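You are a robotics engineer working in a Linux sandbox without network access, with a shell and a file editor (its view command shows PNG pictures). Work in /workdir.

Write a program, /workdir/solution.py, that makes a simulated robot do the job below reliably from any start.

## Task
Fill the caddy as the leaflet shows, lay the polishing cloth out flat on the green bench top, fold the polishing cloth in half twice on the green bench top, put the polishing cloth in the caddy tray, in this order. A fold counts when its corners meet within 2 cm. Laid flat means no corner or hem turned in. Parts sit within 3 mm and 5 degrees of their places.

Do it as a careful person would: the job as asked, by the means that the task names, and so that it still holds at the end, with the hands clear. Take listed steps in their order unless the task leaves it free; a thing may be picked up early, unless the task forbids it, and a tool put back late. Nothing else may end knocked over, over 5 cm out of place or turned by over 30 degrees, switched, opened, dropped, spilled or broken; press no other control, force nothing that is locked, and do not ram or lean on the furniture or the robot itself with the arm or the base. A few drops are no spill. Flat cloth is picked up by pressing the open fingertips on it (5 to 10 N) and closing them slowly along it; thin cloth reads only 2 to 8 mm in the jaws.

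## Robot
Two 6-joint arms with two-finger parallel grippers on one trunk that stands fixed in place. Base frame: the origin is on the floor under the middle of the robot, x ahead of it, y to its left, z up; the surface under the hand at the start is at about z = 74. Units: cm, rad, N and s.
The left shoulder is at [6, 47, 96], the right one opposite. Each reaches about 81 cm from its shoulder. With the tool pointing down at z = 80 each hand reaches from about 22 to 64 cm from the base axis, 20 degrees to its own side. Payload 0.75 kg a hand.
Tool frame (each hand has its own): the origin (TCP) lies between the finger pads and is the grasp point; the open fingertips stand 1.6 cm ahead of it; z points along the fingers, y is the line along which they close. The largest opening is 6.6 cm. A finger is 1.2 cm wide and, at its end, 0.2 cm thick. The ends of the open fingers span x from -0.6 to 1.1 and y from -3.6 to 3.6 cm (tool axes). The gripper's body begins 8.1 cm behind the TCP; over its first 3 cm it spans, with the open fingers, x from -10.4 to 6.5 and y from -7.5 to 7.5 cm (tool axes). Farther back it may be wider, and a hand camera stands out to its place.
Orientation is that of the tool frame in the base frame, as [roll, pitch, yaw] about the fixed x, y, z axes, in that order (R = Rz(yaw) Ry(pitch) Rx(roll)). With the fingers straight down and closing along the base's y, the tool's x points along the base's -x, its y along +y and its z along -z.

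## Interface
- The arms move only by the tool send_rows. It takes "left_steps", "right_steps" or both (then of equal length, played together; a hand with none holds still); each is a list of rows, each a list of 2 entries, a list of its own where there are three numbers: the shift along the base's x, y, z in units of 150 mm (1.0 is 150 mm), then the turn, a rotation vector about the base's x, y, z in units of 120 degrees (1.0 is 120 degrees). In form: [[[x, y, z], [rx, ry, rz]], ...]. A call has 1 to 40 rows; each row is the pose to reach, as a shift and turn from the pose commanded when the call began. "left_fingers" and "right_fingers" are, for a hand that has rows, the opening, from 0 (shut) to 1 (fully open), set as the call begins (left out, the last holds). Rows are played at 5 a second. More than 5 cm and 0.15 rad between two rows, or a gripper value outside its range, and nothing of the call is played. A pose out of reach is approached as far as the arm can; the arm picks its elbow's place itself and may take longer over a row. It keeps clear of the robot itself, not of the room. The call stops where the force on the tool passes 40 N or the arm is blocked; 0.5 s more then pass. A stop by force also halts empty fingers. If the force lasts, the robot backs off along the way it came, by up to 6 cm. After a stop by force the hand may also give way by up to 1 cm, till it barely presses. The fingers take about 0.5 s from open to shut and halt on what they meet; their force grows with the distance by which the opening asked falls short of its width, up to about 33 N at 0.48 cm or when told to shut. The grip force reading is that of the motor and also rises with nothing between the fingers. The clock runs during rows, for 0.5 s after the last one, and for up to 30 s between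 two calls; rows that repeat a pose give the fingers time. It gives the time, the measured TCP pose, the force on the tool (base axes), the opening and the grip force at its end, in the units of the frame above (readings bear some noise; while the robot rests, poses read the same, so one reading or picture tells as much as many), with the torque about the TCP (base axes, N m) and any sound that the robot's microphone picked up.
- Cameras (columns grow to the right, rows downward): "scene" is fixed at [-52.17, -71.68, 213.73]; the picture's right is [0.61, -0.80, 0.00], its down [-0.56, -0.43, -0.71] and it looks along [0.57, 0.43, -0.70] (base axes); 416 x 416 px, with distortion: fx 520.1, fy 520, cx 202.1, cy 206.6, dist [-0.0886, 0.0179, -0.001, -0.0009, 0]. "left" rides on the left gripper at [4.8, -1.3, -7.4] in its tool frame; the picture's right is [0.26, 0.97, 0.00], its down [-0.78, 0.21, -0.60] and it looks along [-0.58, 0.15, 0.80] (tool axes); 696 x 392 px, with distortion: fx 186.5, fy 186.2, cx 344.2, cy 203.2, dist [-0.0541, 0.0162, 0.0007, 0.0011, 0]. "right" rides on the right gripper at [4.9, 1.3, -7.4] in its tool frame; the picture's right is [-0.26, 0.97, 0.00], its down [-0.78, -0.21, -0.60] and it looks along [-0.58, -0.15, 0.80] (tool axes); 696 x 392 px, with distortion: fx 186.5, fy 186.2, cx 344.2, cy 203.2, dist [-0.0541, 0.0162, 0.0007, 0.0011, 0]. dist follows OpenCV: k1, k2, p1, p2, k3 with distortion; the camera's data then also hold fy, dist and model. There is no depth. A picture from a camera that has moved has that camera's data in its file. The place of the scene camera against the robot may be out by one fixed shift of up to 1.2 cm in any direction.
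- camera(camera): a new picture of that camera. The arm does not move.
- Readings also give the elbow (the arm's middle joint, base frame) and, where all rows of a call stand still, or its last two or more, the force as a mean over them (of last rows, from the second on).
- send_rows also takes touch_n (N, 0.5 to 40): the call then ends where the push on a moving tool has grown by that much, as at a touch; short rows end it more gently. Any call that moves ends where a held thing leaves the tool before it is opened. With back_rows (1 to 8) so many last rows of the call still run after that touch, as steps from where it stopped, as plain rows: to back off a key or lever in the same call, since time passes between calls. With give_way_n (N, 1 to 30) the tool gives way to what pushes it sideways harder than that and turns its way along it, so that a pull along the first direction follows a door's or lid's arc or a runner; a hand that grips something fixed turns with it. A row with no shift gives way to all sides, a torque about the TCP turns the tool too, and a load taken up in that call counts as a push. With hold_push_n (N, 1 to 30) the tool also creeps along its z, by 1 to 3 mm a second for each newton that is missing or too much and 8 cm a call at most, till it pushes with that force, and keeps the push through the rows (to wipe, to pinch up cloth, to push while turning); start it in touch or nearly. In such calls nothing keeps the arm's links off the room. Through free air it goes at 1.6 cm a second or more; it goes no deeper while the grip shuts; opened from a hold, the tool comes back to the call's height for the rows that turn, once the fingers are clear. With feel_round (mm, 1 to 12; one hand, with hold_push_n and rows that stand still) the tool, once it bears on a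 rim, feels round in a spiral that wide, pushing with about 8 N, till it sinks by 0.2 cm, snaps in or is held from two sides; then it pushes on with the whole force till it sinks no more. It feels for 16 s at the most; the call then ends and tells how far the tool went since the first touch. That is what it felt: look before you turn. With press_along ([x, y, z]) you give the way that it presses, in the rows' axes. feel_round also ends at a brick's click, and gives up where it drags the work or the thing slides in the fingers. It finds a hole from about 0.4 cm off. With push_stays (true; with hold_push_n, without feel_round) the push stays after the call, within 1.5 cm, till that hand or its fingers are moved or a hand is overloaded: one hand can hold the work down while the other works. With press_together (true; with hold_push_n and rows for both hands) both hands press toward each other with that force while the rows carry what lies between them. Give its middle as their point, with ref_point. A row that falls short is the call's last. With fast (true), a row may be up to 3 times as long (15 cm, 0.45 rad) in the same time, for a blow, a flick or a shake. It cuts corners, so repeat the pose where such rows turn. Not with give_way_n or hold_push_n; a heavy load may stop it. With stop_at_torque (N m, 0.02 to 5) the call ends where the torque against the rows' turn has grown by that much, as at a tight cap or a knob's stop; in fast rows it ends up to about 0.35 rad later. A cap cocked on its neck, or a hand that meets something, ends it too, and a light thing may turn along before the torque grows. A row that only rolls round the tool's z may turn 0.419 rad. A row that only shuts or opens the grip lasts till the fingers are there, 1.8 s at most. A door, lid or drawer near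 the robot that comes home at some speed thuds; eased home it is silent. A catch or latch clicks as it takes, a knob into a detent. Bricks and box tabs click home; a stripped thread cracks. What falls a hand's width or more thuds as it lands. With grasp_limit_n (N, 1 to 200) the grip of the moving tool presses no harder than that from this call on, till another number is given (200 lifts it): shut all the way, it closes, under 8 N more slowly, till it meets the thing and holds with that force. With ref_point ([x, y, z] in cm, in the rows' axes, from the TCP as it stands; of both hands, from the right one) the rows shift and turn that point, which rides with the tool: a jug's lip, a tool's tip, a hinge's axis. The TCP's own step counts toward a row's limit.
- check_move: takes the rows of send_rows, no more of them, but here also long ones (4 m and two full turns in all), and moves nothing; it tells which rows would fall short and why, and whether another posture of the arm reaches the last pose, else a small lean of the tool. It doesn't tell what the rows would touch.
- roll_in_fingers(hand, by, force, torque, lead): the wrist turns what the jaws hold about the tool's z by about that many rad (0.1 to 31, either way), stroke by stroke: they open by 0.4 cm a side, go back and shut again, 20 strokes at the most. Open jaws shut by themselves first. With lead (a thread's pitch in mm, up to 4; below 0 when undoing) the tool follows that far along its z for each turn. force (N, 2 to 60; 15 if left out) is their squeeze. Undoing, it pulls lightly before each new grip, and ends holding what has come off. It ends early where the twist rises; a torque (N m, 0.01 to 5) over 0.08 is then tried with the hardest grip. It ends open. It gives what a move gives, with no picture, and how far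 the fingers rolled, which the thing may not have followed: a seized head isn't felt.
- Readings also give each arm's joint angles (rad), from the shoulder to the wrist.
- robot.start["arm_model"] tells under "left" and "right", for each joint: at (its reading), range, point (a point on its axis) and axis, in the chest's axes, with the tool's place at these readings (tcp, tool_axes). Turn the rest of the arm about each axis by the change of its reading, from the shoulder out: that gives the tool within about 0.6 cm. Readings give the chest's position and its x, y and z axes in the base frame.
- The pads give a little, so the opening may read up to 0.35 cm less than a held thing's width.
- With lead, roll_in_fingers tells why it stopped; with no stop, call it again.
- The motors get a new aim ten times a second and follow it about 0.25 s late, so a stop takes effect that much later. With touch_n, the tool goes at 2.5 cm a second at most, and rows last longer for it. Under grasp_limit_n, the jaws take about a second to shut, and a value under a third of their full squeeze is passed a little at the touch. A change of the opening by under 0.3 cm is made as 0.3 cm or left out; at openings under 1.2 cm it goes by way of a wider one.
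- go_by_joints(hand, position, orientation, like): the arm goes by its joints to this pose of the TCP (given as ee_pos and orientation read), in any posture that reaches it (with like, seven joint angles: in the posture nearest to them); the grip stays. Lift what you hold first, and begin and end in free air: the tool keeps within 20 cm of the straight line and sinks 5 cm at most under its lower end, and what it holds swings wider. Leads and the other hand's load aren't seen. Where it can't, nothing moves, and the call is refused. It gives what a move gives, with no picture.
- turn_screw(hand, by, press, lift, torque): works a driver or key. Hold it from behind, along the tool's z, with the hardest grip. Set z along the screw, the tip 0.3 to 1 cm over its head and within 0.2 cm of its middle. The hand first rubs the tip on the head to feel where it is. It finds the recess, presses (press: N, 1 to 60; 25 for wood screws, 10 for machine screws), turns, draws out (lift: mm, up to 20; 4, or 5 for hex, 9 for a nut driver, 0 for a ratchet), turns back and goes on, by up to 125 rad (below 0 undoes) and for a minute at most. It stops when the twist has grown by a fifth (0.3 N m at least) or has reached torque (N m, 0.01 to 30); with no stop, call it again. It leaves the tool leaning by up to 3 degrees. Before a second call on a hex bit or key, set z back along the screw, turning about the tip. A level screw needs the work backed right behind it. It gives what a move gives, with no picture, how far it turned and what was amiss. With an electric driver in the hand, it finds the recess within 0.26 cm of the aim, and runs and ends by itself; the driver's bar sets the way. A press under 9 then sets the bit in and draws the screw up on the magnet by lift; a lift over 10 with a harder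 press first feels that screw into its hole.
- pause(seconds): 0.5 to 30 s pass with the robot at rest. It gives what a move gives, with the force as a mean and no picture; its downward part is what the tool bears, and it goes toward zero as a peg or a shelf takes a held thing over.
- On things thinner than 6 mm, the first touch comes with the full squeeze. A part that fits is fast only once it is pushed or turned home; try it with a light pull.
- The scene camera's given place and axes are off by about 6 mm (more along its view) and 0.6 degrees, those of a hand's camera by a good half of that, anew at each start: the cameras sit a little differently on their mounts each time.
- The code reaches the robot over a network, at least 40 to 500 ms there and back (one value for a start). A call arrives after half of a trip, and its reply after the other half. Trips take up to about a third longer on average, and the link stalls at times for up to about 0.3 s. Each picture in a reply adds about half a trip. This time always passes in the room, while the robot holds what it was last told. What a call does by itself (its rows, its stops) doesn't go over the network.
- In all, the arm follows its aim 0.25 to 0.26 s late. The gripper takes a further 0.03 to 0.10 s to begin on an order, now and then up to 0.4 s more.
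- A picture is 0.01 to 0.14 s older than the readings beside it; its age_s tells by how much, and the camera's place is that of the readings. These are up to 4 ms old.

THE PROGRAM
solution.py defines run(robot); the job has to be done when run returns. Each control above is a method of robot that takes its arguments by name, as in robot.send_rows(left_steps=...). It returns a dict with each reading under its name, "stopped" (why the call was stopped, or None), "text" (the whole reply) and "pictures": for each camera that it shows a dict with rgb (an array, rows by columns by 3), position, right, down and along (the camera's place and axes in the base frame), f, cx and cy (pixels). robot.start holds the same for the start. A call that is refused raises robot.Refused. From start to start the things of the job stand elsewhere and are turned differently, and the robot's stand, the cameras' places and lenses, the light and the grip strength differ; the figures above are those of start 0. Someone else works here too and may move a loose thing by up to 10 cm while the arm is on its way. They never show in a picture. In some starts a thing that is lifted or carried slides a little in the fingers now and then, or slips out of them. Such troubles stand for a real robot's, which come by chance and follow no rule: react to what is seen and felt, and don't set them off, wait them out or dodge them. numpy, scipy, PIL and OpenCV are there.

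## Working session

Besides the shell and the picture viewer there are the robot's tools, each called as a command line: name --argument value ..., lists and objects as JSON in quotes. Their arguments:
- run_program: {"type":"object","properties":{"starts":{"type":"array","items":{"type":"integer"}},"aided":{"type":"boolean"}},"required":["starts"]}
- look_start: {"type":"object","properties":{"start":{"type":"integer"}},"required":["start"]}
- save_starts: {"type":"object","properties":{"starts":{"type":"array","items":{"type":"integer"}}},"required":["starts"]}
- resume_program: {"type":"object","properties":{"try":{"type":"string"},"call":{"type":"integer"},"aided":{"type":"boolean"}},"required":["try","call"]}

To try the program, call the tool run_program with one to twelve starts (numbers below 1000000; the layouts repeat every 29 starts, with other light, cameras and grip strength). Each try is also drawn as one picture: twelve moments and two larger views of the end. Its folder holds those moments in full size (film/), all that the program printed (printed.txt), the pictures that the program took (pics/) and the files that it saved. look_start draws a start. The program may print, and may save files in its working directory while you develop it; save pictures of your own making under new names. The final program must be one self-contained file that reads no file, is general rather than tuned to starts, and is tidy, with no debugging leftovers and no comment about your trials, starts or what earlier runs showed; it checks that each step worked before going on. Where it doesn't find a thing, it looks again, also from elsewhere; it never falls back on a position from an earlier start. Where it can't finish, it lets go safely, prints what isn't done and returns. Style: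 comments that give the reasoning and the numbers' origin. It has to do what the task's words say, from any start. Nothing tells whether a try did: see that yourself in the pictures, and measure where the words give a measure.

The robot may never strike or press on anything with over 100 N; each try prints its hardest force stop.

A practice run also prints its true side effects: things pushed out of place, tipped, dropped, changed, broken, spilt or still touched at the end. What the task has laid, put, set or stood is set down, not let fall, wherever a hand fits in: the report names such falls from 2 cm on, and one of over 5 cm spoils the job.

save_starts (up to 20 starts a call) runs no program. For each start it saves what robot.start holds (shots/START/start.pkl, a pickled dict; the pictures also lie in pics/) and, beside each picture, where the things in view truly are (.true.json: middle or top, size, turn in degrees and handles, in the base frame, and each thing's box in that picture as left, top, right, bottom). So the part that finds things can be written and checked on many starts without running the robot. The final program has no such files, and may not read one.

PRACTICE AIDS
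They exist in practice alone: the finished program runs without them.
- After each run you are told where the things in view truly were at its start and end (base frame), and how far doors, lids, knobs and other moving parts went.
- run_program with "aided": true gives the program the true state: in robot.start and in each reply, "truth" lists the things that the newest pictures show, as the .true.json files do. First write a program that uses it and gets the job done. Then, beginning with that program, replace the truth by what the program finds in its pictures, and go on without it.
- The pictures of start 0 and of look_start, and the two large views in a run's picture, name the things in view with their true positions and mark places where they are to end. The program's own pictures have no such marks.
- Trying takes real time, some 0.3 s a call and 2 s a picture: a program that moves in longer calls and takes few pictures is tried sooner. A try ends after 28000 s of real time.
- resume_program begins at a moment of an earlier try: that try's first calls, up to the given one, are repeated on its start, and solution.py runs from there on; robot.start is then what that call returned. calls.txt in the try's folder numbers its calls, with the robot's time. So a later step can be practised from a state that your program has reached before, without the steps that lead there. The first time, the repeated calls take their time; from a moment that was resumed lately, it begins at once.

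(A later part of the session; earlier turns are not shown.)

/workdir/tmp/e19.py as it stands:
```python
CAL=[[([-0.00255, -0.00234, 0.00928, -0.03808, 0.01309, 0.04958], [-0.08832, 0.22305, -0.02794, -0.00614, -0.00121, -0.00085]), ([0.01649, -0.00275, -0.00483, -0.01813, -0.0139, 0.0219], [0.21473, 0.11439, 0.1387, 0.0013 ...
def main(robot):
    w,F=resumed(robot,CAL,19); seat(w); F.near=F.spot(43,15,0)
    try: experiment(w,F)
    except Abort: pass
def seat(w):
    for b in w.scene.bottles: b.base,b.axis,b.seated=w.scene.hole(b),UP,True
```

```bash
cd /workdir; ls runs | tail -5; wc -l src/*.py; cat b2.sh; cat tmp/y.py; cat src/l_fold.py
```

```text
046_start515
047_start482
048_start482
049_start482
050_start482
   379 src/a_geom.py
   163 src/b_view.py
   180 src/c_caddy.py
    24 src/cam.py
   339 src/d_bottle.py
    76 src/dbg.py
   146 src/e_scene.py
    37 src/expbase.py
   167 src/f_plan.py
   129 src/g_work.py
   212 src/h_fill.py
   149 src/i_cloth.py
   304 src/j_hands.py
   300 src/k_spread.py
    33 src/kin.py
   328 src/l_fold.py
  2966 total
#!/bin/sh
cat tmp/r.py tmp/e19.py tmp/y.py > tmp/e.py; ./build.sh tmp/e.py
def drag(w,F,spot,way,d):
    a=w.right; p=Pinch(a,spot,-way,spot-2*way,heading(way)+np.pi/2,4.,.1); w.go(a,lifted(p.pose,4),opening=4); F.touch_down([p]); F.press([p],1,3)
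    for k in range(2): F.press([p],1,4,slide=d/2)
    F.lines({a:[lifted(a.pose,6)]},8); say('drag',true_cloth(F))
def experiment(w,F):
    drag(w,F,np.array([57,-13,74.]),toward(-90),4.8); drag(w,F,np.array([33,-13.5,74.]),toward(180),3.6)
    F.near=F.spot(41,15,0); O=F.look('fold1')
    F.fold_again(O); O=F.look('fold2'); say(has_shape(O,SIDE/2,SIDE/2,0))


# ---------------------------------------------------------------- folding the cloth

LEAN = 0.45                           # outward, it keeps the hands apart as they hold the strip's end
BESIDE = 3.2                          # how far from the strip's free corners the right hand holds it
DIP = 0.16                            # sets one fingertip a centimetre below the other
STROKE = 2.8                          # with narrower jaws at the bench's edge, the hand would touch the robot
SKEW = 9                              # degrees by which the strip points to the right
STEEP = ((0.15, 1.0), (1, 3.0))       # a release that tips a standing end over without dragging it


def has_shape(outline, length, width, slack):
    """Whether the outline is that of the cloth folded to this length and width.

    Layers that lie 2 cm apart make the outline 1 to 2 cm larger; a fold's bulge takes up some.
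    """
    corners, gap = outline.quadrangle()
    excess = norm(corners - np.roll(corners, 1, 0)) - [length, width, length, width]
    return gap < 1.3 + slack and excess.min() > -1.3 - slack and np.all(excess < np.add([1.3, 0.9] * 2, slack))


def shows_cloth(view, points):
    """The share of the points in sight where the view shows the cloth."""
    pixels = view.project(points, spread=3.0)
    free = sample(view.free, pixels) > 0.99
    return (free & (sample(yellow(view).astype(np.float32), pixels) > 0.5)).sum() / max(free.sum(), 1)


class Folding(Spreading):
    """Folds the spread cloth twice and lays it in the tray."""

    def __init__(self, work):
        super().__init__(work)
        self.tries = 0                # of the step at hand

    def run(self):
        """Take the steps in turn. Each needs the cloth in shape; where it isn't, it is spread anew."""
        steps = [(self.fold_once, None), (self.fold_again, (SIDE, SIDE / 2)), (self.put_in_tray, (SIDE / 2, SIDE / 2))]
        outline = self.look("heap")
        for start in range(4):
            outline = self.spread(outline, anew=start > 0)
            say("FLAT", self.rig.robot.n, self.rig.robot.t)
            stage, self.tries = 0, 0
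            # What a fresh start hasn't made better is held to a looser measure.
            while self.tries < 3 and (has_shape(outline, *steps[stage][1], 0.2 * start) if stage else self.lies_flat(outline)):
                try:
                    last = steps[stage][0].__name__  # say(
                    steps[stage][0](outline)
                    stage, self.tries = stage + 1, 0
                except Trouble as trouble:
                    say("TROUBLE", last, trouble); last = "trouble"
                    self.tries += 1
                    self.let_go()
                    if stage == 2:
                        self.clear_tray()
                if stage == len(steps):
                    return
                outline = self.look(last)
        raise Trouble("the cloth didn't keep its shape as it was folded")

    def sighted(self, pinch, outline, ends):
        """The pinch, moved to where the hand's own camera shows its side of the cloth to be."""
        if not np.isfinite(self.rate(pinch)):
            raise Trouble(f"the {pinch.arm.name} hand can't reach the cloth's side")
        view = self.hover(pinch, 8)
        shifts, fits = zip(*(outline.shift_in(view, end, 13.0) for end in ends))
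        aside = outline.shift_in(view, pinch.tip, 6.0)[0] @ pinch.inward
        say("  sighted", pinch.arm.name, self.rig.robot.n, shifts[0][:2], shifts[1][:2], aside, fits, pinch.spot, np.degrees(pinch.tilt))
        if fits[1] < 0.5 or norm(shifts[1]) > 2:
            raise Trouble("the cloth is not where it was")
        line = unit(ends[1] - ends[0])
        return pinch.moved(pinch.tip + line * (np.mean(shifts, axis=0) @ line) + pinch.inward * aside)

    def take_sides(self, outline, pinches):
        """Make a pinch on the left and on the right side at once, so that neither drags the cloth."""
        corners = outline.quadrangle()[0]
        pinches = [self.sighted(pinches[i], outline, corners[[i, 3 - i]]) for i in (1, 0)][::-1]
        empty = pinches
        for bias in BIASES:
            if self.pinch_up(*empty, bias=bias):
                return pinches
            empty = [pinch for pinch in pinches if not self.holds(pinch.arm)]
            for pinch in empty:
                self.rig.jaws(pinch.arm, pinch.opening)
        raise Trouble("the cloth's sides couldn't be pinched up")

    def fold_once(self, outline):
        """Fold to a strip along x, with the fold on the left.

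        Lifted by the middles of two hems, the halves hang side by side and are drawn out on each other.
        """
        corners = outline.quadrangle()[0]
        middles = [far + unit(near - far) * SIDE / 2 for near, far in (corners[[0, 3]], corners[[1, 2]])]
        line = unit(middles[1] - middles[0])
        left, right = self.take_sides(outline, [
            Pinch(arm, middle, line * arm.side, middle + line * arm.side * 1.4, heading(line), WIDE)
            for arm, middle in zip(self.rig.arms, middles)])
        # It is laid askew, so that its free near corners come to the bench's edge and its fold doesn't.
        line, way = toward(-SKEW), toward(-90 - SKEW)
        ends = [[self.scene.front + 3.5, -1.5, BENCH_Z] + way * WIDE / 2 + line * (1.4 + along)
                for along in (0, norm(right.spot - left.spot) + 0.3)]
        self.lay([glide(end, way, (SIDE - WIDE) / 2, 3) + [end + 0.9 * UP] for end in ends], [heading(line)] * 2)
        self.release({arm: -3 * way for arm in self.rig.arms})
        self.near = (ends[0] + ends[1]) / 2 + 6 * way

    def end_at(self, arm, outline, line, aside):
        """The point of the strip's near end that lies so far aside from the hand's own corner."""
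        inward = np.cross(line, UP) * arm.side
        corner = outline.quadrangle()[0][int(arm is self.right)]
        # The corner itself is rounded, so the end is measured a little way from it.
        abreast = outline.points[np.abs((outline.points - corner) @ inward - max(aside, 1.8)) < 0.8]
        return corner + inward * aside + line * ((abreast - corner) @ line).min()

    def over_edge(self, hem, x):
        """The right hand with its outer fingertip at x, below the bench's top, and its inner one on the strip."""
        # Square to the edge but for 5 degrees, which keep the wrist within its range.
        scoop = Pinch(self.right, hem, AHEAD, np.r_[x + MAX_OPENING / 2, hem[1] + 0.2, 0], -1.48, MAX_OPENING, DIP, 0.1)
        scoop.pose = lifted(scoop.pose, 0.2 - MAX_OPENING * DIP)
        return scoop

    def draw_hems(self, scoop, stroke):
        """Bear on the strip, narrow the jaws by the stroke, and raise the outer fingertip over the bench's edge."""
        arm = self.right
        self.touch_down([scoop])
        self.press([scoop], 1, 3)
        say("  down", tipz(scoop), true_cloth(self))
        opening = max(arm.width - stroke - (scoop.spot[0] - tips_of(arm.pose)[0]), MAX_OPENING - STROKE)
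        # Under this load the jaws close by about a centimetre a second.
        for _ in range(4):
            self.press([scoop], opening / MAX_OPENING, 3)
            if arm.width < opening + 0.25:
                break
        say("  drawn", stroke, opening, tipz(scoop), true_cloth(self)); self.rig.look(arm)
        # Pressed on the bench's front, the fingertip would catch there. So it backs off as it rises:
        # by what the arm has given way, and a little more.
        spot = at_height(tips_of(arm.pose), BENCH_Z + V["rise"])
        spot[0] -= V["back"] + max(scoop.spot[0] - spot[0], 0)
        upright = rot_of(np.cross(UP, scoop.across) * 0.1) @ scoop.pose[1]
        self.lines({arm: [on_tips(spot, upright)]}, 4, hold=2)
        say("  risen", tipz(scoop), true_cloth(self)); self.rig.look(arm)

    def take_corners(self, outline, line):
        """Scoop up both layers beside their corners, at the bench's edge.

        On the bench, a fingertip rides over the lower hem and a pinch takes the top layer alone.
        But a fingertip that bears on the strip draws both layers along. So the inner one draws their
        hems against the outer one, which stands before the bench and then rises from under them.
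        """
        arm, seen = self.right, self.end_at(self.right, outline, line, BESIDE)
        hem = seen
        for _ in range(5):
            view = self.hover(self.over_edge(hem, self.scene.front - 0.7), 5.5)
            self.see_front([view])
            shift, fit = outline.shift_in(view, seen, 4.5, hem - seen)
            hem, front = seen + shift, self.scene.front
            say("  end", self.rig.robot.n, hem[:2], fit, front, true_cloth(self))
            if fit < 0.5 or not -0.7 < hem[0] - front < MAX_OPENING - 1.5:
                raise Trouble("the strip's end is not at the bench's edge")
            x = min(front - 0.7, hem[0] - 0.4)
            # The last stroke goes on beyond the finger, as the lower hem may lie back a little.
            stroke = hem[0] - x + V["more"]
            if stroke < STROKE + 0.2:
                self.draw_hems(self.over_edge(hem, x), stroke)
                break
            self.draw_hems(self.over_edge(hem, x), hem[0] - x - 0.5)
            hem = np.r_[max(hem[0] - 2, front + 0.5), hem[1:]]
        self.lines({arm: [(arm.pose[0] + 0.6 * line, arm.pose[1])]}, 4)
        self.rig.shut(arm)
        say("  shut", tips_of(arm.pose), arm.width, self.rig.robot.t, true_cloth(self)); self.rig.look(arm)
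        # Drawn aside, the end lies straight again and the left hand has room.
        self.rig.move(arm, (arm.pose[0] + [0, -0.5, 1.2], arm.pose[1]), speed=6, hold=1)
        say("  up", arm.width, true_cloth(self)); self.rig.look(arm)
        if not self.holds(arm):
            raise Trouble("the strip's corners couldn't be scooped up")

    def take_fold(self, outline, line, shift):
        """The left hand scoops up the near end of the strip's fold, whose bulge keeps it off the bench."""
        seen = self.end_at(self.left, outline, line, 0.8)
        end = seen + shift
        scoop = Pinch(self.left, end, AHEAD, end + AHEAD * (WIDE / 2 - 0.65), np.pi / 2, WIDE, 0.17, LEAN)
        shift, fit = outline.shift_in(self.hover(scoop), seen - np.cross(UP, line), 4.0, shift)
        scoop = scoop.moved(seen + shift)
        say("  fold end", self.rig.robot.n, shift[:2], fit, scoop.spot, self.rate(scoop))
        if fit < 0.5 or scoop.fingers[1, 0] < self.scene.front - 0.4:
            raise Trouble("the left hand can't reach the strip's end")
        self.touch_down([scoop])
        self.press([scoop], 1, 5)
        # Between the steps the hand sinks, which keeps its outer fingertip down.
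        for opening in (3.5, 2.5, 1.5):
            self.press([scoop], opening / WIDE, 2, sink=0.12)
        self.press([scoop], 0, 3)
        say("  shut", tipz(scoop), true_cloth(self))
        return scoop.hold

    def fold_again(self, outline):
        """Turn the strip's near end over onto its far one, to a square with that fold toward the robot."""
        corners = outline.quadrangle()[0]
        line = unit(corners[2:].sum(0) - corners[:2].sum(0))
        across = np.cross(UP, line)
        self.take_corners(outline, line)
        drawn = min(self.scene.front - 1 - corners[1, 0], 0) * 0.7 * AHEAD        # the fold follows in part
        place = at_height(tips_of(self.right.pose), BENCH_Z)
        span = (self.take_fold(outline, line, drawn) - place) @ across

        def lead(spots, turn, speed, hold=1, lean=LEAN):
            self.carry({arm: [(spot + flat(turn + np.pi / 2) * span * (arm is self.left), turn + arm.side * np.pi / 2)
                              for spot in np.array(spots)] for arm in self.rig.arms}, speed, hold, lean)

        try:
            lead([place + 2 * line + 6 * UP], heading(line), 7)
            bared = np.array([place + line * x + across * y for x in (0, 0.5, 1) for y in np.arange(1, 6, 0.5)])
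            share = shows_cloth(self.rig.look(self.right), bared)
            say("  lifted", self.rig.robot.n, self.left.width, self.right.width, "stayed", share, span, true_cloth(self))
            if share > 0.5:
                raise Trouble("the lower layer stayed on the bench")
        except Trouble:
            # Laid back, the strip can be taken up again.
            with suppress(Trouble):
                lead([place + line + 0.8 * UP], heading(line), 7, lean=(LEAN + 0.1, 0.15))
            self.release({arm: -2 * line for arm in self.rig.arms}, 3.0, STEEP)
            raise
        # The far end is out of the left hand's reach, so the strip is drawn nearer first.
        back = place + line * (self.scene.front - 2.6 - place[0])
        lead([back + 3 * line + 8.5 * UP, back + 11.3 * UP], heading(line), 9)
        say("  dragged", true_cloth(self))
        lead([back + 4 * line + 12.5 * UP, back + 9.5 * line + 11.5 * UP], heading(line), 9, 3)
        corner, turn = self.far_end(back + 15 * line, line)
        # Let go, the end reaches 2 cm beyond the jaws; the ridge takes up 0.3 cm of the way to the corners.
        end, upright = corner + rot_z(turn) @ [-2.0, BESIDE - 0.3, 0], (LEAN, V["lean"])
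        lead([end - 7 * flat(turn) + 8 * UP, end - 2.5 * flat(turn) + 4 * UP], turn, 7, 2, upright)
        # The rolling fold has pushed the lower half along a little.
        outline = Outline([self.rig.look(self.right)], self.scene)
        points = (outline.points[~outline.hidden] - corner) @ rot_z(turn)
        pushed = points[(np.abs(points[:, 1] - BESIDE - 3) < 2) & (np.abs(points[:, 0] - 0.5) < 2), 0]
        say("  pushed", self.rig.robot.n, len(pushed), np.median(pushed) if len(pushed) else 0, true_cloth(self))
        end += flat(turn) * (np.median(pushed) if len(pushed) > 5 else 0.5)
        lead([end - 0.7 * flat(turn) + 2 * UP, end + 0.7 * UP], turn, 6, 2, upright)
        say("  laid", end, tips_of(self.right.pose), true_cloth(self)); self.rig.look(self.left); self.rig.look(self.right)
        self.release({arm: 3.5 * flat(turn) for arm in self.rig.arms}, WIDE, STEEP)
        say("  released", true_cloth(self))
        self.near = corner + [-8, 8, 0]

    def far_end(self, beyond, line):
        """The right corner of the strip's far end, and that end's turn, as the right hand sees them."""
        outline = Outline([self.rig.look(self.right)], self.scene)
        points = outline.points[~outline.hidden & ((outline.points - beyond) @ line > 0)]
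        if len(points) < 40:
            raise Trouble("the strip's far end was not seen")
        left, right = (at_height(points[(points @ flat(heading(line) + way)).argmax()], BENCH_Z) for way in (0.8, -0.8))
        say("  far", self.rig.robot.n, left, right, true_cloth(self))
        return right, np.clip(heading(left - right) - np.pi / 2, heading(line) - 0.13, heading(line) + 0.13)

    def see_tray(self):
        """A view from above the tray, which also tells where the caddy stands now."""
        self.work.park(self.right)
        view = self.view_of(self.left, in_caddy(self.scene.caddy, (TRAY_X + 2, 0, 0)), 26)
        origin, rot, count = self.work.caddy_in(view, (8, 5, 3, 2.5), (1.0, 0.03))
        say("  caddy", self.rig.robot.n, count, origin[:2] - self.scene.caddy[:2], heading(rot[:, 0]) - self.scene.caddy[2])
        if count >= 35:
            self.scene.move_caddy(np.r_[origin[:2], heading(rot[:, 0])])
        return view, count

    def put_in_tray(self, outline):
        """Scoop up the square by the middle of its left side, and draw it over the caddy's wall."""
        if self.see_tray()[1] < 15:
            self.work.look_again()
        arm, caddy, corners = self.left, self.scene.caddy, outline.quadrangle()[0]
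        line, middle = unit(corners[3] - corners[0]), (corners[0] + corners[3]) / 2
        inward = np.cross(line, UP)
        abreast = outline.points[np.abs((outline.points - middle) @ line) < 1.0]
        edge = middle + inward * ((abreast - middle) @ inward).min()
        scoop = Pinch(arm, edge, inward, edge + 1.8 * inward, heading(line), 5.0, 0.25)
        say("  side", self.rate(scoop), scoop.spot, scoop.tilt)
        if not np.isfinite(self.rate(scoop)):
            raise Trouble("the left hand can't reach the folded cloth")
        shift, fit = outline.shift_in(self.hover(scoop), edge, 6)
        if fit < 0.5:
            raise Trouble("the cloth is not where it was")
        scoop = scoop.moved(edge + inward * (shift @ inward))
        self.touch_down([scoop])
        self.press([scoop], 1, 5)
        # Shoved against them first, the outer fingertip gets all the layers, not the upper ones alone.
        self.press([scoop], 1, 4, slide=-1.0)
        self.press([scoop], 0, 4)
        say("  shut", tipz(scoop), true_cloth(self))
        start = at_height(tips_of(arm.pose), BENCH_Z)
        self.carry({arm: [(start + 2.5 * UP, heading(line))]}, 6, lean=scoop.dip)
        say("  up", arm.width, true_cloth(self)); self.rig.look(arm)
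        # Its right side stays on the bench, then on the wall: hanging free, it would fall open.
        wall = -CADDY_HALF[1]
        way = [start + [0, 1, 6]] + [in_caddy(caddy, (TRAY_X, y, z)) for y, z in (
            (wall + 1, 7), (wall + 7, 7), (3, 4.5), (6.3, 2.6), (6.8, 1.8))]
        self.carry({arm: [(spot, caddy[2]) for spot in way]}, 7, lean=0.2)
        say("  drawn", tips_of(arm.pose), true_cloth(self)); self.rig.look(arm)
        self.release({arm: flat(caddy[2] + np.pi / 2)}, 1.8, ((0.5, 0.4), (1, 1.2)))
        say("  in tray", true_cloth(self))
        outline = self.by_tray()
        reach = np.abs((outline.points - in_caddy(self.scene.caddy, (TRAY_X, 0, 0))) @ rot_z(self.scene.caddy[2]))[:, :2].max()
        # Seen from above, the tray's rim is 10.3 cm from its middle.
        if outline.area < 100 or reach > 11.2 or not has_shape(outline, SIDE / 2, SIDE / 2, 0.8):
            raise Trouble("the cloth doesn't lie folded in the tray")
        self.work.park(arm)

    def by_tray(self):
        """The outline of what lies of the cloth in the tray and round it."""
        view = self.see_tray()[0]
        outline = Outline([view], self.scene, in_tray=True)
        outline.views = [view]; corners, gap = outline.quadrangle(); say("TRAY", self.rig.robot.n, self.rig.robot.t, round(outline.area / SIDE ** 2, 3), norm(corners - np.roll(corners, 1, 0)), round(float(gap), 2), corners[:, :2] - self.scene.caddy[:2], true_cloth(self))
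        return outline

    def clear_tray(self):
        """After a mishap: if the cloth lies in the tray or over its wall, lift it back onto the bench."""
        for bias in BIASES:
            outline = self.by_tray()
            if outline.area < 40 or (outline.points[:, 1] - self.scene.caddy[1]).max() < -CADDY_HALF[1] - 0.5:
                return
            cells = (outline.middle + grid(*[np.arange(-12, 12.1, 0.75)] * 2, 0.0)).reshape(-1, 3)
            room = np.minimum(outline.depth(cells), self.scene.caddy_distance(cells + 4 * UP) - 2)
            spot = cells[room.argmax()]
            floor = CADDY_FLOOR * (spot[1] > self.scene.caddy[1] - CADDY_HALF[1])
            pinch = Pinch(self.left, spot, AHEAD, spot, np.pi / 2, 5.0)
            pinch.pose = lifted(pinch.pose, floor + 0.3)
            self.work.go(self.left, lifted(pinch.pose, 8), opening=pinch.opening)
            self.pinch_up(pinch, bias=bias)
            self.let_go()
        raise Trouble("the cloth couldn't be taken out of the tray again")
V = dict(more=0.9, rise=0.8, back=0.4, lean=0.15)  # say(
```

resume_program --try "034_start482" --call 149 --aided true

```text
start 482: the program ran to its end; ended at 476 s after 71 calls; force stops 3, the hardest at 48 N; side effects: polishing cloth is still touched; picture: runs/051_start482/film.png
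truly, at the start (base frame, cm): lemon oil bottle middle [50.4, 42.7, 79.9], turned 168.0 degrees; paste wax jar middle [51.6, 35.4, 78.2], turned -148.0 degrees; nut lubricant stick middle [36.6, 48.6, 75.0], turned -3.0 degrees; lacquer gloss bottle middle [57.1, 50.9, 75.6], turned 176.0 degrees; string cleaner bottle middle [66.1, 36.6, 76.6], turned 118.0 degrees; polishing cloth middle [43.0, -33.9, 76.1], its own corners [[38.2, -29.5, 74.1], [34.2, -37.4, 74.4], [49.4, -34.6, 74.1], [48.4, -23.7, 74.1]], 21% lying open; green bench top top [64.8, -1.5, 74.0], turned 90.0 degrees; caddy tray top [40.3, 19.0, 74.6], turned -90.0 degrees; care caddy middle [44.3, 19.0, 75.6], turned -90.0 degrees; brown work board middle [45.9, 38.4, 74.6], turned -94.0 degrees; caddy leaflet middle [78.0, 25.5, 87.3], turned -92.0 degrees
truly, at the end (base frame, cm): lemon oil bottle middle [50.4, 42.7, 79.9], turned 168.0 degrees; paste wax jar middle [51.6, 35.4, 78.2], turned -148.0 degrees; nut lubricant stick middle [36.6, 48.6, 75.0], turned -3.0 degrees; lacquer gloss bottle middle [57.1, 50.9, 75.6], turned 176.0 degrees; string cleaner bottle middle [66.1, 36.6, 76.6], turned 118.0 degrees; polishing cloth middle [39.5, -13.1, 74.4], its own corners [[54.2, -21.6, 74.1], [24.8, -16.9, 74.6], [24.9, -17.0, 75.0], [52.5, -23.2, 74.1]], 47% lying open; green bench top top [64.8, -1.5, 74.0], turned 90.0 degrees; caddy tray top [40.3, 19.0, 74.6], turned -90.0 degrees; care caddy middle [44.3, 19.0, 75.6], turned -90.0 degrees
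EXC re stopped: stopped in row 10 (left hand): the force on the tool passed its limit at 47 N (the readings are from after the stop) (hand on the robot's body); the commanded pose is now the measured one
```

```bash
cd /workdir; cat runs/051*/log.txt | cut -c1-330; cat src/j_hands.py
```

```text
drag T[[60.3,-21.5,0.1],[29.3,-16.6,0.1],[29.1,-16.9,0.3],[59.8,-22.7,0.1]] open 0.5 top 75.7
drag T[[57.7,-21.7,0.1],[26.6,-16.4,0.1],[26.0,-16.6,0.2],[56.9,-23.0,0.1]] open 0.51 top 75.7
  front 24.7 17.0 0.0 16.85
LOOK fold1 22 392.4 2 0.52 [31.75, 15.94, 32.15, 15.64] 0.67 T[[57.7,-21.7,0.1],[26.6,-16.4,0.1],[26.0,-16.6,0.2],[56.9,-23.0,0.1]] open 0.51 top 75.7
  front 25.1 50.0 0.0 48.47
  end 24 [26.54, -14.1] 0.949999988079071 25.1 T[[57.7,-21.7,0.1],[26.6,-16.4,0.1],[26.0,-16.6,0.2],[56.9,-23.0,0.1]] open 0.51 top 75.7
  down [-1.91, -0.78, 6.59, 9.3] T[[57.7,-21.7,0.1],[26.7,-16.3,0.1],[26.1,-16.5,0.3],[56.9,-23.0,0.1]] open 0.51 top 75.7
  drawn 1.64 5.06 [-1.53, -0.66, 5.62, 14.9] T[[57.2,-21.9,0.1],[26.3,-16.3,0.1],[25.7,-16.4,0.3],[56.3,-23.0,0.1]] open 0.51 top 75.7
  risen [-1.49, 0.47, 5.11, -1.2] T[[56.9,-21.9,0.1],[25.9,-16.1,0.1],[25.2,-16.1,0.2],[55.9,-23.1,0.1]] open 0.52 top 75.7
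  front 25.15 44.0 0.0 43.32
  end 36 [25.8, -13.7] 0.9399999976158142 25.15 T[[56.9,-21.9,0.1],[25.9,-16.1,0.1],[25.2,-16.1,0.2],[55.9,-23.1,0.1]] open 0.52 top 75.7
  down [-1.13, -0.81, 6.59, 12.9] T[[56.9,-21.9,0.1],[25.9,-16.0,0.1],[25.3,-15.9,0.1],[55.9,-23.1,0.1]] open 0.51 top 75.6
  drawn 2.25 4.44 [-0.8, -0.61, 5.29, 10.8] T[[56.0,-21.9,0.1],[25.2,-15.8,0.1],[24.5,-15.8,0.2],[54.9,-23.1,0.1]] open 0.51 top 75.7
  risen [-0.74, 0.39, 4.48, -1.2] T[[55.1,-21.8,0.1],[24.6,-15.7,0.5],[24.0,-15.1,1.5],[53.9,-23.1,0.1]] open 0.51 top 75.8
  shut [27.8, -13.02, 74.31] 0.41 436.5 T[[54.3,-21.8,0.1],[27.0,-14.9,1.6],[27.1,-15.0,2.0],[52.5,-23.2,0.1]] open 0.47 top 76.5
  up 0.37 T[[54.3,-21.8,0.1],[27.4,-15.9,2.2],[27.6,-15.9,2.6],[52.5,-23.3,0.1]] open 0.46 top 77.1
  fold end 56 [-2.96, -1.6] 0.800000011920929 [27.09, -3.79, 74.2] inf
  shut [-0.53, -0.34, 3.37, 9.0] T[[54.6,-20.9,0.1],[27.3,-16.1,2.4],[27.5,-16.1,2.8],[52.9,-22.5,0.1]] open 0.46 top 77.2
  short 70  (row 1: the arm would meet the robot's body; short by 0.4 cm and 0.0 rad) [[1.19, 0.71, 1.65, 0.09, 0.25, 2.63], [0.95, 0.38, 2.17, 0.02, 0.33, 2.63]]
Traceback (most recent call last):
  File "solution.py", line 2822, in run
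    try: main(spy)
         ~~~~^^^^^
  File "solution.py", line 2892, in main
    try: experiment(w,F)
         ~~~~~~~~~~^^^^^
  File "solution.py", line 2903, in experiment
    F.fold_again(O); O=F.look('fold2'); say(has_shape(O,SIDE/2,SIDE/2,0))
    ~~~~~~~~~~~~^^^
  File "solution.py", line 2679, in fold_again
    lead([place + 2 * line + 6 * UP], heading(line), 7)
    ~~~~^^^^^^^^^^^^^^^^^^^^^^^^^^^^^^^^^^^^^^^^^^^^^^^
  File "solution.py", line 2675, in lead
    self.carry({arm: [(spot + flat(turn + np.pi / 2) * span * (arm is self.left), turn + arm.side * np.pi / 2)
    ~~~~~~~~~~^^^^^^^^^^^^^^^^^^^^^^^^^^^^^^^^^^^^^^^^^^^^^^^^^^^^^^^^^^^^^^^^^^^^^^^^^^^^^^^^^^^^^^^^^^^^^^^^
  File "solution.py", line 2146, in carry
    raise Trouble(f"the hands were stopped: {stopped}")
<run_path>.Trouble: the hands were stopped: stopped in row 10 (left hand): the force on the tool passed its limit at 47 N (the readings are from after the stop) (hand on the robot's body); the commanded pose is now the measured one



# ---------------------------------------------------------------- handling the cloth

TOUCH_Z = BENCH_Z + 0.2               # of a fingertip that touches the cloth
PINCH = 4.0                           # the opening that a pinch begins with
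INSET = 1.2                           # how far inside a corner the outer fingertip stands
WIDE = 4.5                            # the opening for a scoop, and for a pinch that is to be a fold
BIASES = (0.0, -0.012, 0.012)         # the calibration may leave the hand half a degree off level
PRESS = dict(hold_push_n=7, press_along=[0, 0, -1])       # within the 5 to 10 N that cloth asks for


def on_tips(spot, rot):
    """The tool pose whose fingertips' lowest edge is at the spot."""
    return spot - rot @ [0.25 + 0.85 * np.clip(-5 * rot[2, 0], -1, 1), 0, TIP], rot


def tips_of(pose):
    return pose[0] + pose[1][:, 2] * TIP


def yaw_of(rot):
    """The heading that a tilted hand has when it is set upright."""
    return heading(turn_onto(rot[:, 2], -UP) @ rot[:, 1]) - np.pi / 2


def hands_gap(a, b):
    """The least distance between two hands at these poses."""
    balls = hand_balls(PINCH)
    one, other = (p + balls[:, :3] @ rot.T for p, rot in (a, b))
    return (norm(one[:, None] - other) - balls[:, 3] - balls[:, 3:]).min()


def glide(end, trailing, length, drag):
    """The way to its end for a hold on hanging cloth of this length, which is laid out trailing.

    The numbers are those of a chain drawn over a rough top, so the cloth stays just taut; its
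    lower edge is dragged a little as well, which rolls out what has landed turned under.
    """
    return [end + trailing * (length * ahead + drag * undragged) + UP * length * height
            for height, ahead, undragged in ((1.03, 1, 1), (0.87, 0.67, 0.7), (0.66, 0.4, 0.5),
                                             (0.38, 0.16, 0.25), (0.17, 0.05, 0.08))]


class Pinch:
    """One hand pinching the cloth near a point of its outline, where the cloth runs inward.

    With both fingertips on the cloth, the top layer comes up as a pleat. With a dip, the hand
    leans so that only its outer fingertip is down, beside the edge: that scoops up all layers.
    """

    def __init__(self, arm, tip, inward, spot, yaw, opening, dip=0.0, lean=0.0):
        self.arm, self.tip, self.inward, self.spot = arm, tip, inward, at_height(spot, TOUCH_Z)
        self.yaw, self.opening, self.dip, self.lean = yaw, opening, dip, lean
        across = flat(yaw + np.pi / 2)
        self.across = across if across @ inward > 0 else -across
        self.fingers = self.spot + np.outer([1, -1], self.across) * opening / 2      # inner, outer
        # The place on the flat cloth that the shut fingertips hold.
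        self.hold = at_height(self.spot if dip else self.fingers[0], BENCH_Z)
        # To reach farther, the hand tilts about the jaws' line, which keeps the fingertips' heights.
        bearing = arm.bearing(spot)
        for self.tilt in np.arange(lean, 0.85, 0.07):
            rot = rot_of(np.cross(self.across, UP) * dip) @ tool(yaw, self.tilt * np.sign(np.cos(yaw - bearing)))
            self.pose = on_tips(self.spot + UP * max(np.sin(abs(dip)) * opening / 2 - 0.1 * (dip > 0), 0), rot)
            if arm.reaches(lifted(self.pose, 6)) and arm.reaches((self.pose[0] + 0.5 * flat(bearing), self.pose[1])):
                break

    def moved(self, tip, inward=None):
        """The same pinch for the cloth lying with its tip elsewhere, and perhaps turned."""
        turn = 0.0 if inward is None else heading(inward) - heading(self.inward)
        return Pinch(self.arm, tip, rot_z(turn) @ self.inward, tip + rot_z(turn) @ (self.spot - self.tip),
                     self.yaw + turn, self.opening, self.dip, self.lean)


class Handling:
    """Looking at the cloth, pinching it up, carrying it and letting it go."""

    def __init__(self, work):
        self.work, self.rig, self.scene = work, work.rig, work.scene
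        self.left, self.right = work.left, work.right

    def view_of(self, arm, target, distance=42):
        """A picture with the target in the middle of the part that the fingers leave free."""
        bearing = arm.bearing(target)
        target = at_height(target, BENCH_Z) - flat(bearing) * 0.07 * distance
        for tilt in (5, 15, 25, 35, 45, 55, 65):
            pose = aimed(target, distance, bearing, tilt)
            if arm.reaches(pose):
                break
        self.work.go(arm, pose, opening=0, speed=26)
        self.rig.last_view = self.rig.look(arm); return self.rig.last_view  # say(
        return self.rig.look(arm)

    def see_front(self, views):
        """Measure the bench's front edge again, where the cloth is folded; the green begins 0.35 cm behind it."""
        xs = self.scene.front + np.arange(-1.2, 1.9, 0.05)
        green = bare = np.zeros(len(xs))
        for view in views:
            pixels = view.project(grid(xs, np.arange(-28, -8, 0.25), BENCH_Z), spread=3.0)
            seen = ((sample(view.free, pixels) > 0.99) & (sample(yellow(view), pixels) < 0.2)).all(0)
            green, bare = green + sample(view.bench(), pixels) @ seen, bare + seen.sum()
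        if bare[0] > 12 and green[-1] - green[0] > 0.5 * bare[0]:
            self.scene.front = xs[np.cumsum(green - (green[0] + green[-1]) / 2).argmin()] - 0.35
        say("  front", self.scene.front, bare[0], green[0], green[-1])

    def survey(self, near):
        """The cloth's outline, from as many views as it takes to see all of it."""
        views, targets = [], []
        elsewhere = [np.array([x, self.scene.caddy[1] + y, BENCH_Z]) for y in (-50, -28, -72) for x in (36, 56)]
        for _ in range(8):
            targets.append(at_height(near, BENCH_Z))
            views.append(self.view_of(self.right, near))
            outline = Outline(views, self.scene)
            unseen = outline.points[outline.hidden] if outline.area > 40 else np.array(elsewhere)
            gaps = norm(unseen[:, None] - targets).min(1)
            if gaps.max(initial=0) < 5:
                break
            # Aimed beyond the hidden stretch, the next view shows what the cloth has there.
            near = unseen[gaps.argmax()] + 4 * unit(unseen[gaps.argmax()] - outline.middle) * (outline.area > 40)
        outline.views = views  # say(
        if outline.area <= 40:
            raise Trouble("the cloth was not found on the bench")
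        self.see_front(views)
        return outline

    def rate(self, pinch):
        """How awkward a pinch is; infinite if it can't be made."""
        cost = 0.5 * posture_cost(pinch.arm, pinch.pose, 6, 0.22, 2.88) + 1.5 * pinch.tilt
        cost += 0.15 * abs(wrap(pinch.yaw - pinch.arm.bearing(pinch.spot)))
        if not np.isfinite(cost) or pinch.fingers[:, 0].min() < self.scene.front + 0.5:
            return np.inf
        balls = hand_balls(pinch.opening)
        gap = self.scene.clearance([lifted(pinch.pose, 0.5)], balls[balls[:, 2] < -0.9])[0]
        return cost if gap > 0.8 and self.scene.caddy_distance(pinch.fingers).min() > 1.2 else np.inf

    def choices(self, arm, tip, inward, spots, opening=PINCH, ending=None):
        """(cost, pinch) for each of (spot, the jaws' line, cost), with the hand either way round.

        ending is the tip and inward direction that the cloth is to be laid down with.
        """
        found = []
        for spot, across, cost in spots:
            for side in (1, -1):
                pinch = Pinch(arm, tip, inward, spot, heading(across) + side * np.pi / 2, opening)
                total = cost + self.rate(pinch) + (self.rate(pinch.moved(*ending)) if ending else 0)
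                if np.isfinite(total):
                    # It should be possible still if the cloth is found a little farther away.
                    found.append((total + min(self.rate(pinch.moved(tip + 1.5 * flat(arm.bearing(tip)))), 3.0), pinch))
        return found

    def at_corner(self, arm, outline, tip, inward, inset=INSET):
        """The choices with both fingertips on a corner; along its diagonal they often slide over it."""
        near = (tip + grid(*[np.arange(-9, 9.1, 0.2)] * 2, 0.0)).reshape(-1, 3)
        spots = []
        for turn in np.arange(-1.6, 1.3, 0.4):
            across = flat(heading(inward) + turn)
            fingers = near + across * PINCH / 2 * np.array([1, -1])[:, None, None]
            depth = np.minimum(outline.depth(fingers), fingers[..., 0] - self.scene.front).min(0)
            spot = near[(norm(near - tip) + 10 * np.maximum(0.7 * inset - depth, 0)).argmin()]
            spots.append((spot, across, abs(abs(turn) - 0.8)))
        return self.choices(arm, tip, inward, spots)

    @staticmethod
    def best_of(*choices, beside=None):
        """The best pinches, one from each hand's choices, that keep the hands clear of each other."""
        for picks in sorted(product(*choices), key=lambda picks: sum(cost for cost, _ in picks)):
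            poses = [pinch.pose for _, pinch in picks] + ([beside] if beside else [])
            if len(poses) < 2 or min(hands_gap(lifted(poses[0], up), poses[1]) for up in (-2, 2)) > 3:
                return [pinch for _, pinch in picks]
        raise Trouble("the hands can't reach the cloth")

    def hover(self, pinch, height=6):
        self.work.go(pinch.arm, self.scene.raised(pinch.arm, pinch.pose, height), opening=pinch.opening)
        return self.rig.look(pinch.arm)

    def press(self, pinches, opened, rows, slide=0.0, dips=(0.0, 0.0), sink=0.0, apart=0.0, **options):
        """Bear on the bench with the jaws set to a share of their opening, sliding outward by slide.

        The hands lean farther outward by dips, about their wrists, whose joints stick least.
        """
        options = {**PRESS, **options}
        for pinch, dip in zip(pinches, dips):
            turn = np.cross(pinch.across, UP) * dip
            shift = np.cross(turn, pinch.pose[1][:, 2] * WRIST_TO_TCP)
            way = np.array([0, apart * pinch.arm.side, -sink]) - slide * pinch.across
            options[pinch.arm.name + "_steps"] = [
                [((shift + way * min(row / 3, 1)) / 15).tolist(), (turn / np.radians(120)).tolist()]
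                for row in range(1, rows + 1)]
            options[pinch.arm.name + "_fingers"] = min(opened * pinch.opening / MAX_OPENING, 1.0)
        self.rig.send(**options)
        for pinch in pinches:
            pinch.arm.lead = np.zeros(6)
            pinch.arm.resync()
            pinch.arm.goal = pinch.arm.pose

    def lines(self, ways, speed, **options):
        """Straight moves of the hands in step, as {arm: [poses]}."""
        return self.rig.play({arm: arm.line(*poses, speed=speed) for arm, poses in ways.items()}, **options)

    def touch_down(self, pinches):
        """Come down onto the cloth from 1.2 cm above; creeping alone, a joint might stick."""
        if not all(np.isfinite(posture_cost(p.arm, p.pose, 0, 0.18, 2.92)) for p in pinches):
            raise Trouble("the cloth is out of reach")
        self.lines({p.arm: [lifted(p.pose, 1.2)] for p in pinches}, 9, hold=1)
        for pinch in pinches:
            self.rig.settle(pinch.arm, lifted(pinch.pose, 1.2), 0.25, 2)
        self.lines({p.arm: [lifted(p.pose, -0.15)] for p in pinches}, 4, hold=1, free=False)

    def level(self, pinches, opened, bias=0.0):
        """Bear on the bench with both fingertips: a degree off level, one is above the thin cloth."""
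        for rows in (4, 3, 3, 3):
            lines = [p.arm.pose[1][:, 1] * np.sign(p.arm.pose[1][:, 1] @ p.across) for p in pinches]
            lacks = np.array([p.dip + bias - np.arcsin(line[2]) for p, line in zip(pinches, lines)])
            say("   level", np.degrees(lacks))
            if rows == 3 and np.abs(lacks).max() < 0.005:
                break
            self.press(pinches, opened, rows, dips=lacks * (np.abs(lacks) > 0.003))

    def pinch_up(self, *pinches, bias=0.0):
        """Press the open fingertips down, shut them along the cloth and tell whether they hold it."""
        self.touch_down(pinches)
        self.level(pinches, 1, bias)
        say("  pressed", [(p.arm.pose[0] - p.pose[0], p.arm.force[2]) for p in pinches])
        self.press(pinches, 0, 4)
        say("  shut", [(p.arm.pose[0] - p.pose[0], p.arm.width, p.arm.grip) for p in pinches])
        self.lines({p.arm: [lifted(p.pose, 2.2)] for p in pinches}, 6, hold=1)
        say("  up", [p.arm.width for p in pinches], self.rig.robot.t, true_cloth(self))
        return all(self.holds(pinch.arm) for pinch in pinches)

    def take(self, pinch, outline, radius=5.0):
        """Make a pinch where the hand's own camera shows its place to be, and return it."""
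        planned = pinch
        for bias in BIASES:
            shift, fit = outline.shift_in(self.hover(pinch), planned.tip, radius, pinch.tip - planned.tip)
            pinch = planned.moved(planned.tip + shift)
            say("  hover", pinch.arm.name, self.rig.robot.n, shift[:2], fit, "yaw", np.degrees([pinch.yaw, pinch.tilt, heading(pinch.across) - heading(pinch.inward)]).round(), true_tip(self, pinch.tip))
            if fit < 0.3:
                raise Trouble("the cloth is not where it was")
            if self.pinch_up(pinch, bias=bias):
                return pinch
        raise Trouble("the cloth couldn't be pinched up")

    @staticmethod
    def holds(arm):
        """Empty jaws read 0.00 and one layer of the cloth 0.06 cm."""
        return 0.03 < arm.width < 2.5

    @staticmethod
    def holding(arm, spot, yaw, lean):
        """Joint angles that bring the fingertips to the spot, tilted by lean or as the reach asks, or None."""
        bearing = arm.bearing(spot)
        best = (np.inf, None)
        for tilt in np.arange(lean, 1.9, 0.05):
            # Kept in the arm's own plane, the hand passes smoothly through the straight wrist.
            rot = tool(bearing, tilt, np.clip(wrap(bearing - yaw), -2.7, 2.7))
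            q = arm.inverse((spot - rot[:, 2] * TIP, rot))
            if q is not None and arm.within_limits(q):
                best = min(best, (tilt + 4 * max(0.7 - q[2], 0), q), key=lambda b: b[0])
        return best[1]

    def carry(self, ways, speed=14.0, hold=1, lean=0.0):
        """Lead the hands in step along {arm: [(fingertips' spot, heading), ...]}; lean is one for all or one each."""
        qs = {}
        for (arm, way), least in zip(ways.items(), np.broadcast_to(lean, len(ways))):
            keys = np.array([[*spot, arm.bearing(spot) + wrap(turn - arm.bearing(spot)), least]
                             for spot, turn in [(tips_of(arm.pose), yaw_of(arm.pose[1])), *way]])
            keys[0, 4] = max(np.arccos(np.clip(-arm.pose[1][2, 2], -1, 1)), least)
            dense = np.vstack([np.linspace(a, b, 9)[1:] for a, b in zip(keys, keys[1:])])
            path = [self.holding(arm, key[:3], *key[3:]) for key in dense]
            if any(q is None for q in path):
                raise Trouble(f"the {arm.name} hand can't reach as far as the cloth is to go")
            qs[arm] = np.array([arm.angles] + path)
        spans = [[max(norm(b[0] - a[0]) / (speed / 5), norm(vector_of(b[1] @ a[1].T)) / 0.11, 1e-6)
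                  for a, b in zip(map(arm.forward, q), map(arm.forward, q[1:]))] for arm, q in qs.items()]
        ends = np.r_[0, np.cumsum(np.max(spans, axis=0))]
        shares = np.pad(np.linspace(0, ends[-1], int(ends[-1]) + 2), (3, 4), "edge")
        # Averaged over a second, the hanging cloth's period, the way doesn't set it swinging.
        paths = {arm: np.array([np.convolve(np.interp(shares, ends, column), [0.2] * 5, "valid")
                                for column in q.T]).T for arm, q in qs.items()}
        stopped = self.rig.play(paths, hold=hold)
        if stopped and any(norm(arm.pose[0] - arm.forward(q[-1])[0]) > 1.5 for arm, q in qs.items()):
            raise Trouble(f"the hands were stopped: {stopped}")
        if not all(self.holds(arm) for arm in ways):
            raise Trouble("the cloth has slipped out")

    def undo(self, *pinches):
        """Set pinches down where they belong and open them while pressing, which draws the pleat out.

        The shut jaws hold the cloth where the inner fingertip took it, so that one is to stay put.
        """
        shut = [pinch.moved(pinch.tip + pinch.fingers[0] - pinch.spot) for pinch in pinches]
        self.touch_down(shut)
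        self.level(shut, 0)
        self.press(shut, 1.1, 5, slide=0.5 + shut[0].opening / 2, apart=0.3)
        say("  undone", [(p.arm.pose[0] - p.pose[0], p.arm.width) for p in pinches])
        self.lines({p.arm: [self.scene.raised(p.arm, p.arm.pose, 7)] for p in shut}, 10)

    def release(self, outwards, opening=2.4, steps=((0.6, 0.1), (1, 0.6))):
        """Open {arm: shift} and draw back by that much, in steps of (share, rise): that lays the held fold over."""
        for arm in outwards:
            self.rig.jaws(arm, opening)
        self.rig.play({arm: arm.swing(*[self.scene.raised(arm, (arm.goal[0] + way * out, arm.goal[1]), up)
                                        for out, up in (*steps, (1, 7))], speed=8)
                       for arm, way in outwards.items()})
```

```bash
cd /workdir; ls runs/051*/pics runs/051*/film; tail -22 runs/051*/calls.txt | cut -c1-260
```

```text
runs/051_start482/film:
00_354s.png
01_374s.png
02_374s.png
03_398s.png
04_398s.png
05_419s.png
06_419s.png
07_443s.png
08_443s.png
09_472s.png
10_472s.png
11_476s.png

runs/051_start482/pics:
185_right.json
185_right.png
186_left.json
186_left.png
187_right.json
187_right.png
206_right.json
206_right.png
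208_right.json
208_right.png
211_right.json
211_right.png
219_right.json
219_right.png
221_right.json
221_right.png
223_right.json
223_right.png
234_right.json
234_right.png
236_right.json
236_right.png
240_right.json
240_right.png
242_right.json
242_right.png
245_left.json
245_left.png
199 435.4 s send_rows
200 436.5 s send_rows
201 436.6 s camera
202 438.2 s send_rows
203 438.3 s camera
204 443.3 s send_rows
205 443.4 s camera
206 445.4 s send_rows
207 446.4 s send_rows
208 447.5 s send_rows
209 449.1 s send_rows
210 450.8 s send_rows
211 456.6 s send_rows
212 458.1 s send_rows
213 459.5 s send_rows
214 460.8 s send_rows
215 463.4 s send_rows
216 465.4 s send_rows
217 471.5 s send_rows
218 473.4 s send_rows
219 474.4 s send_rows
220 475.5 s send_rows
```

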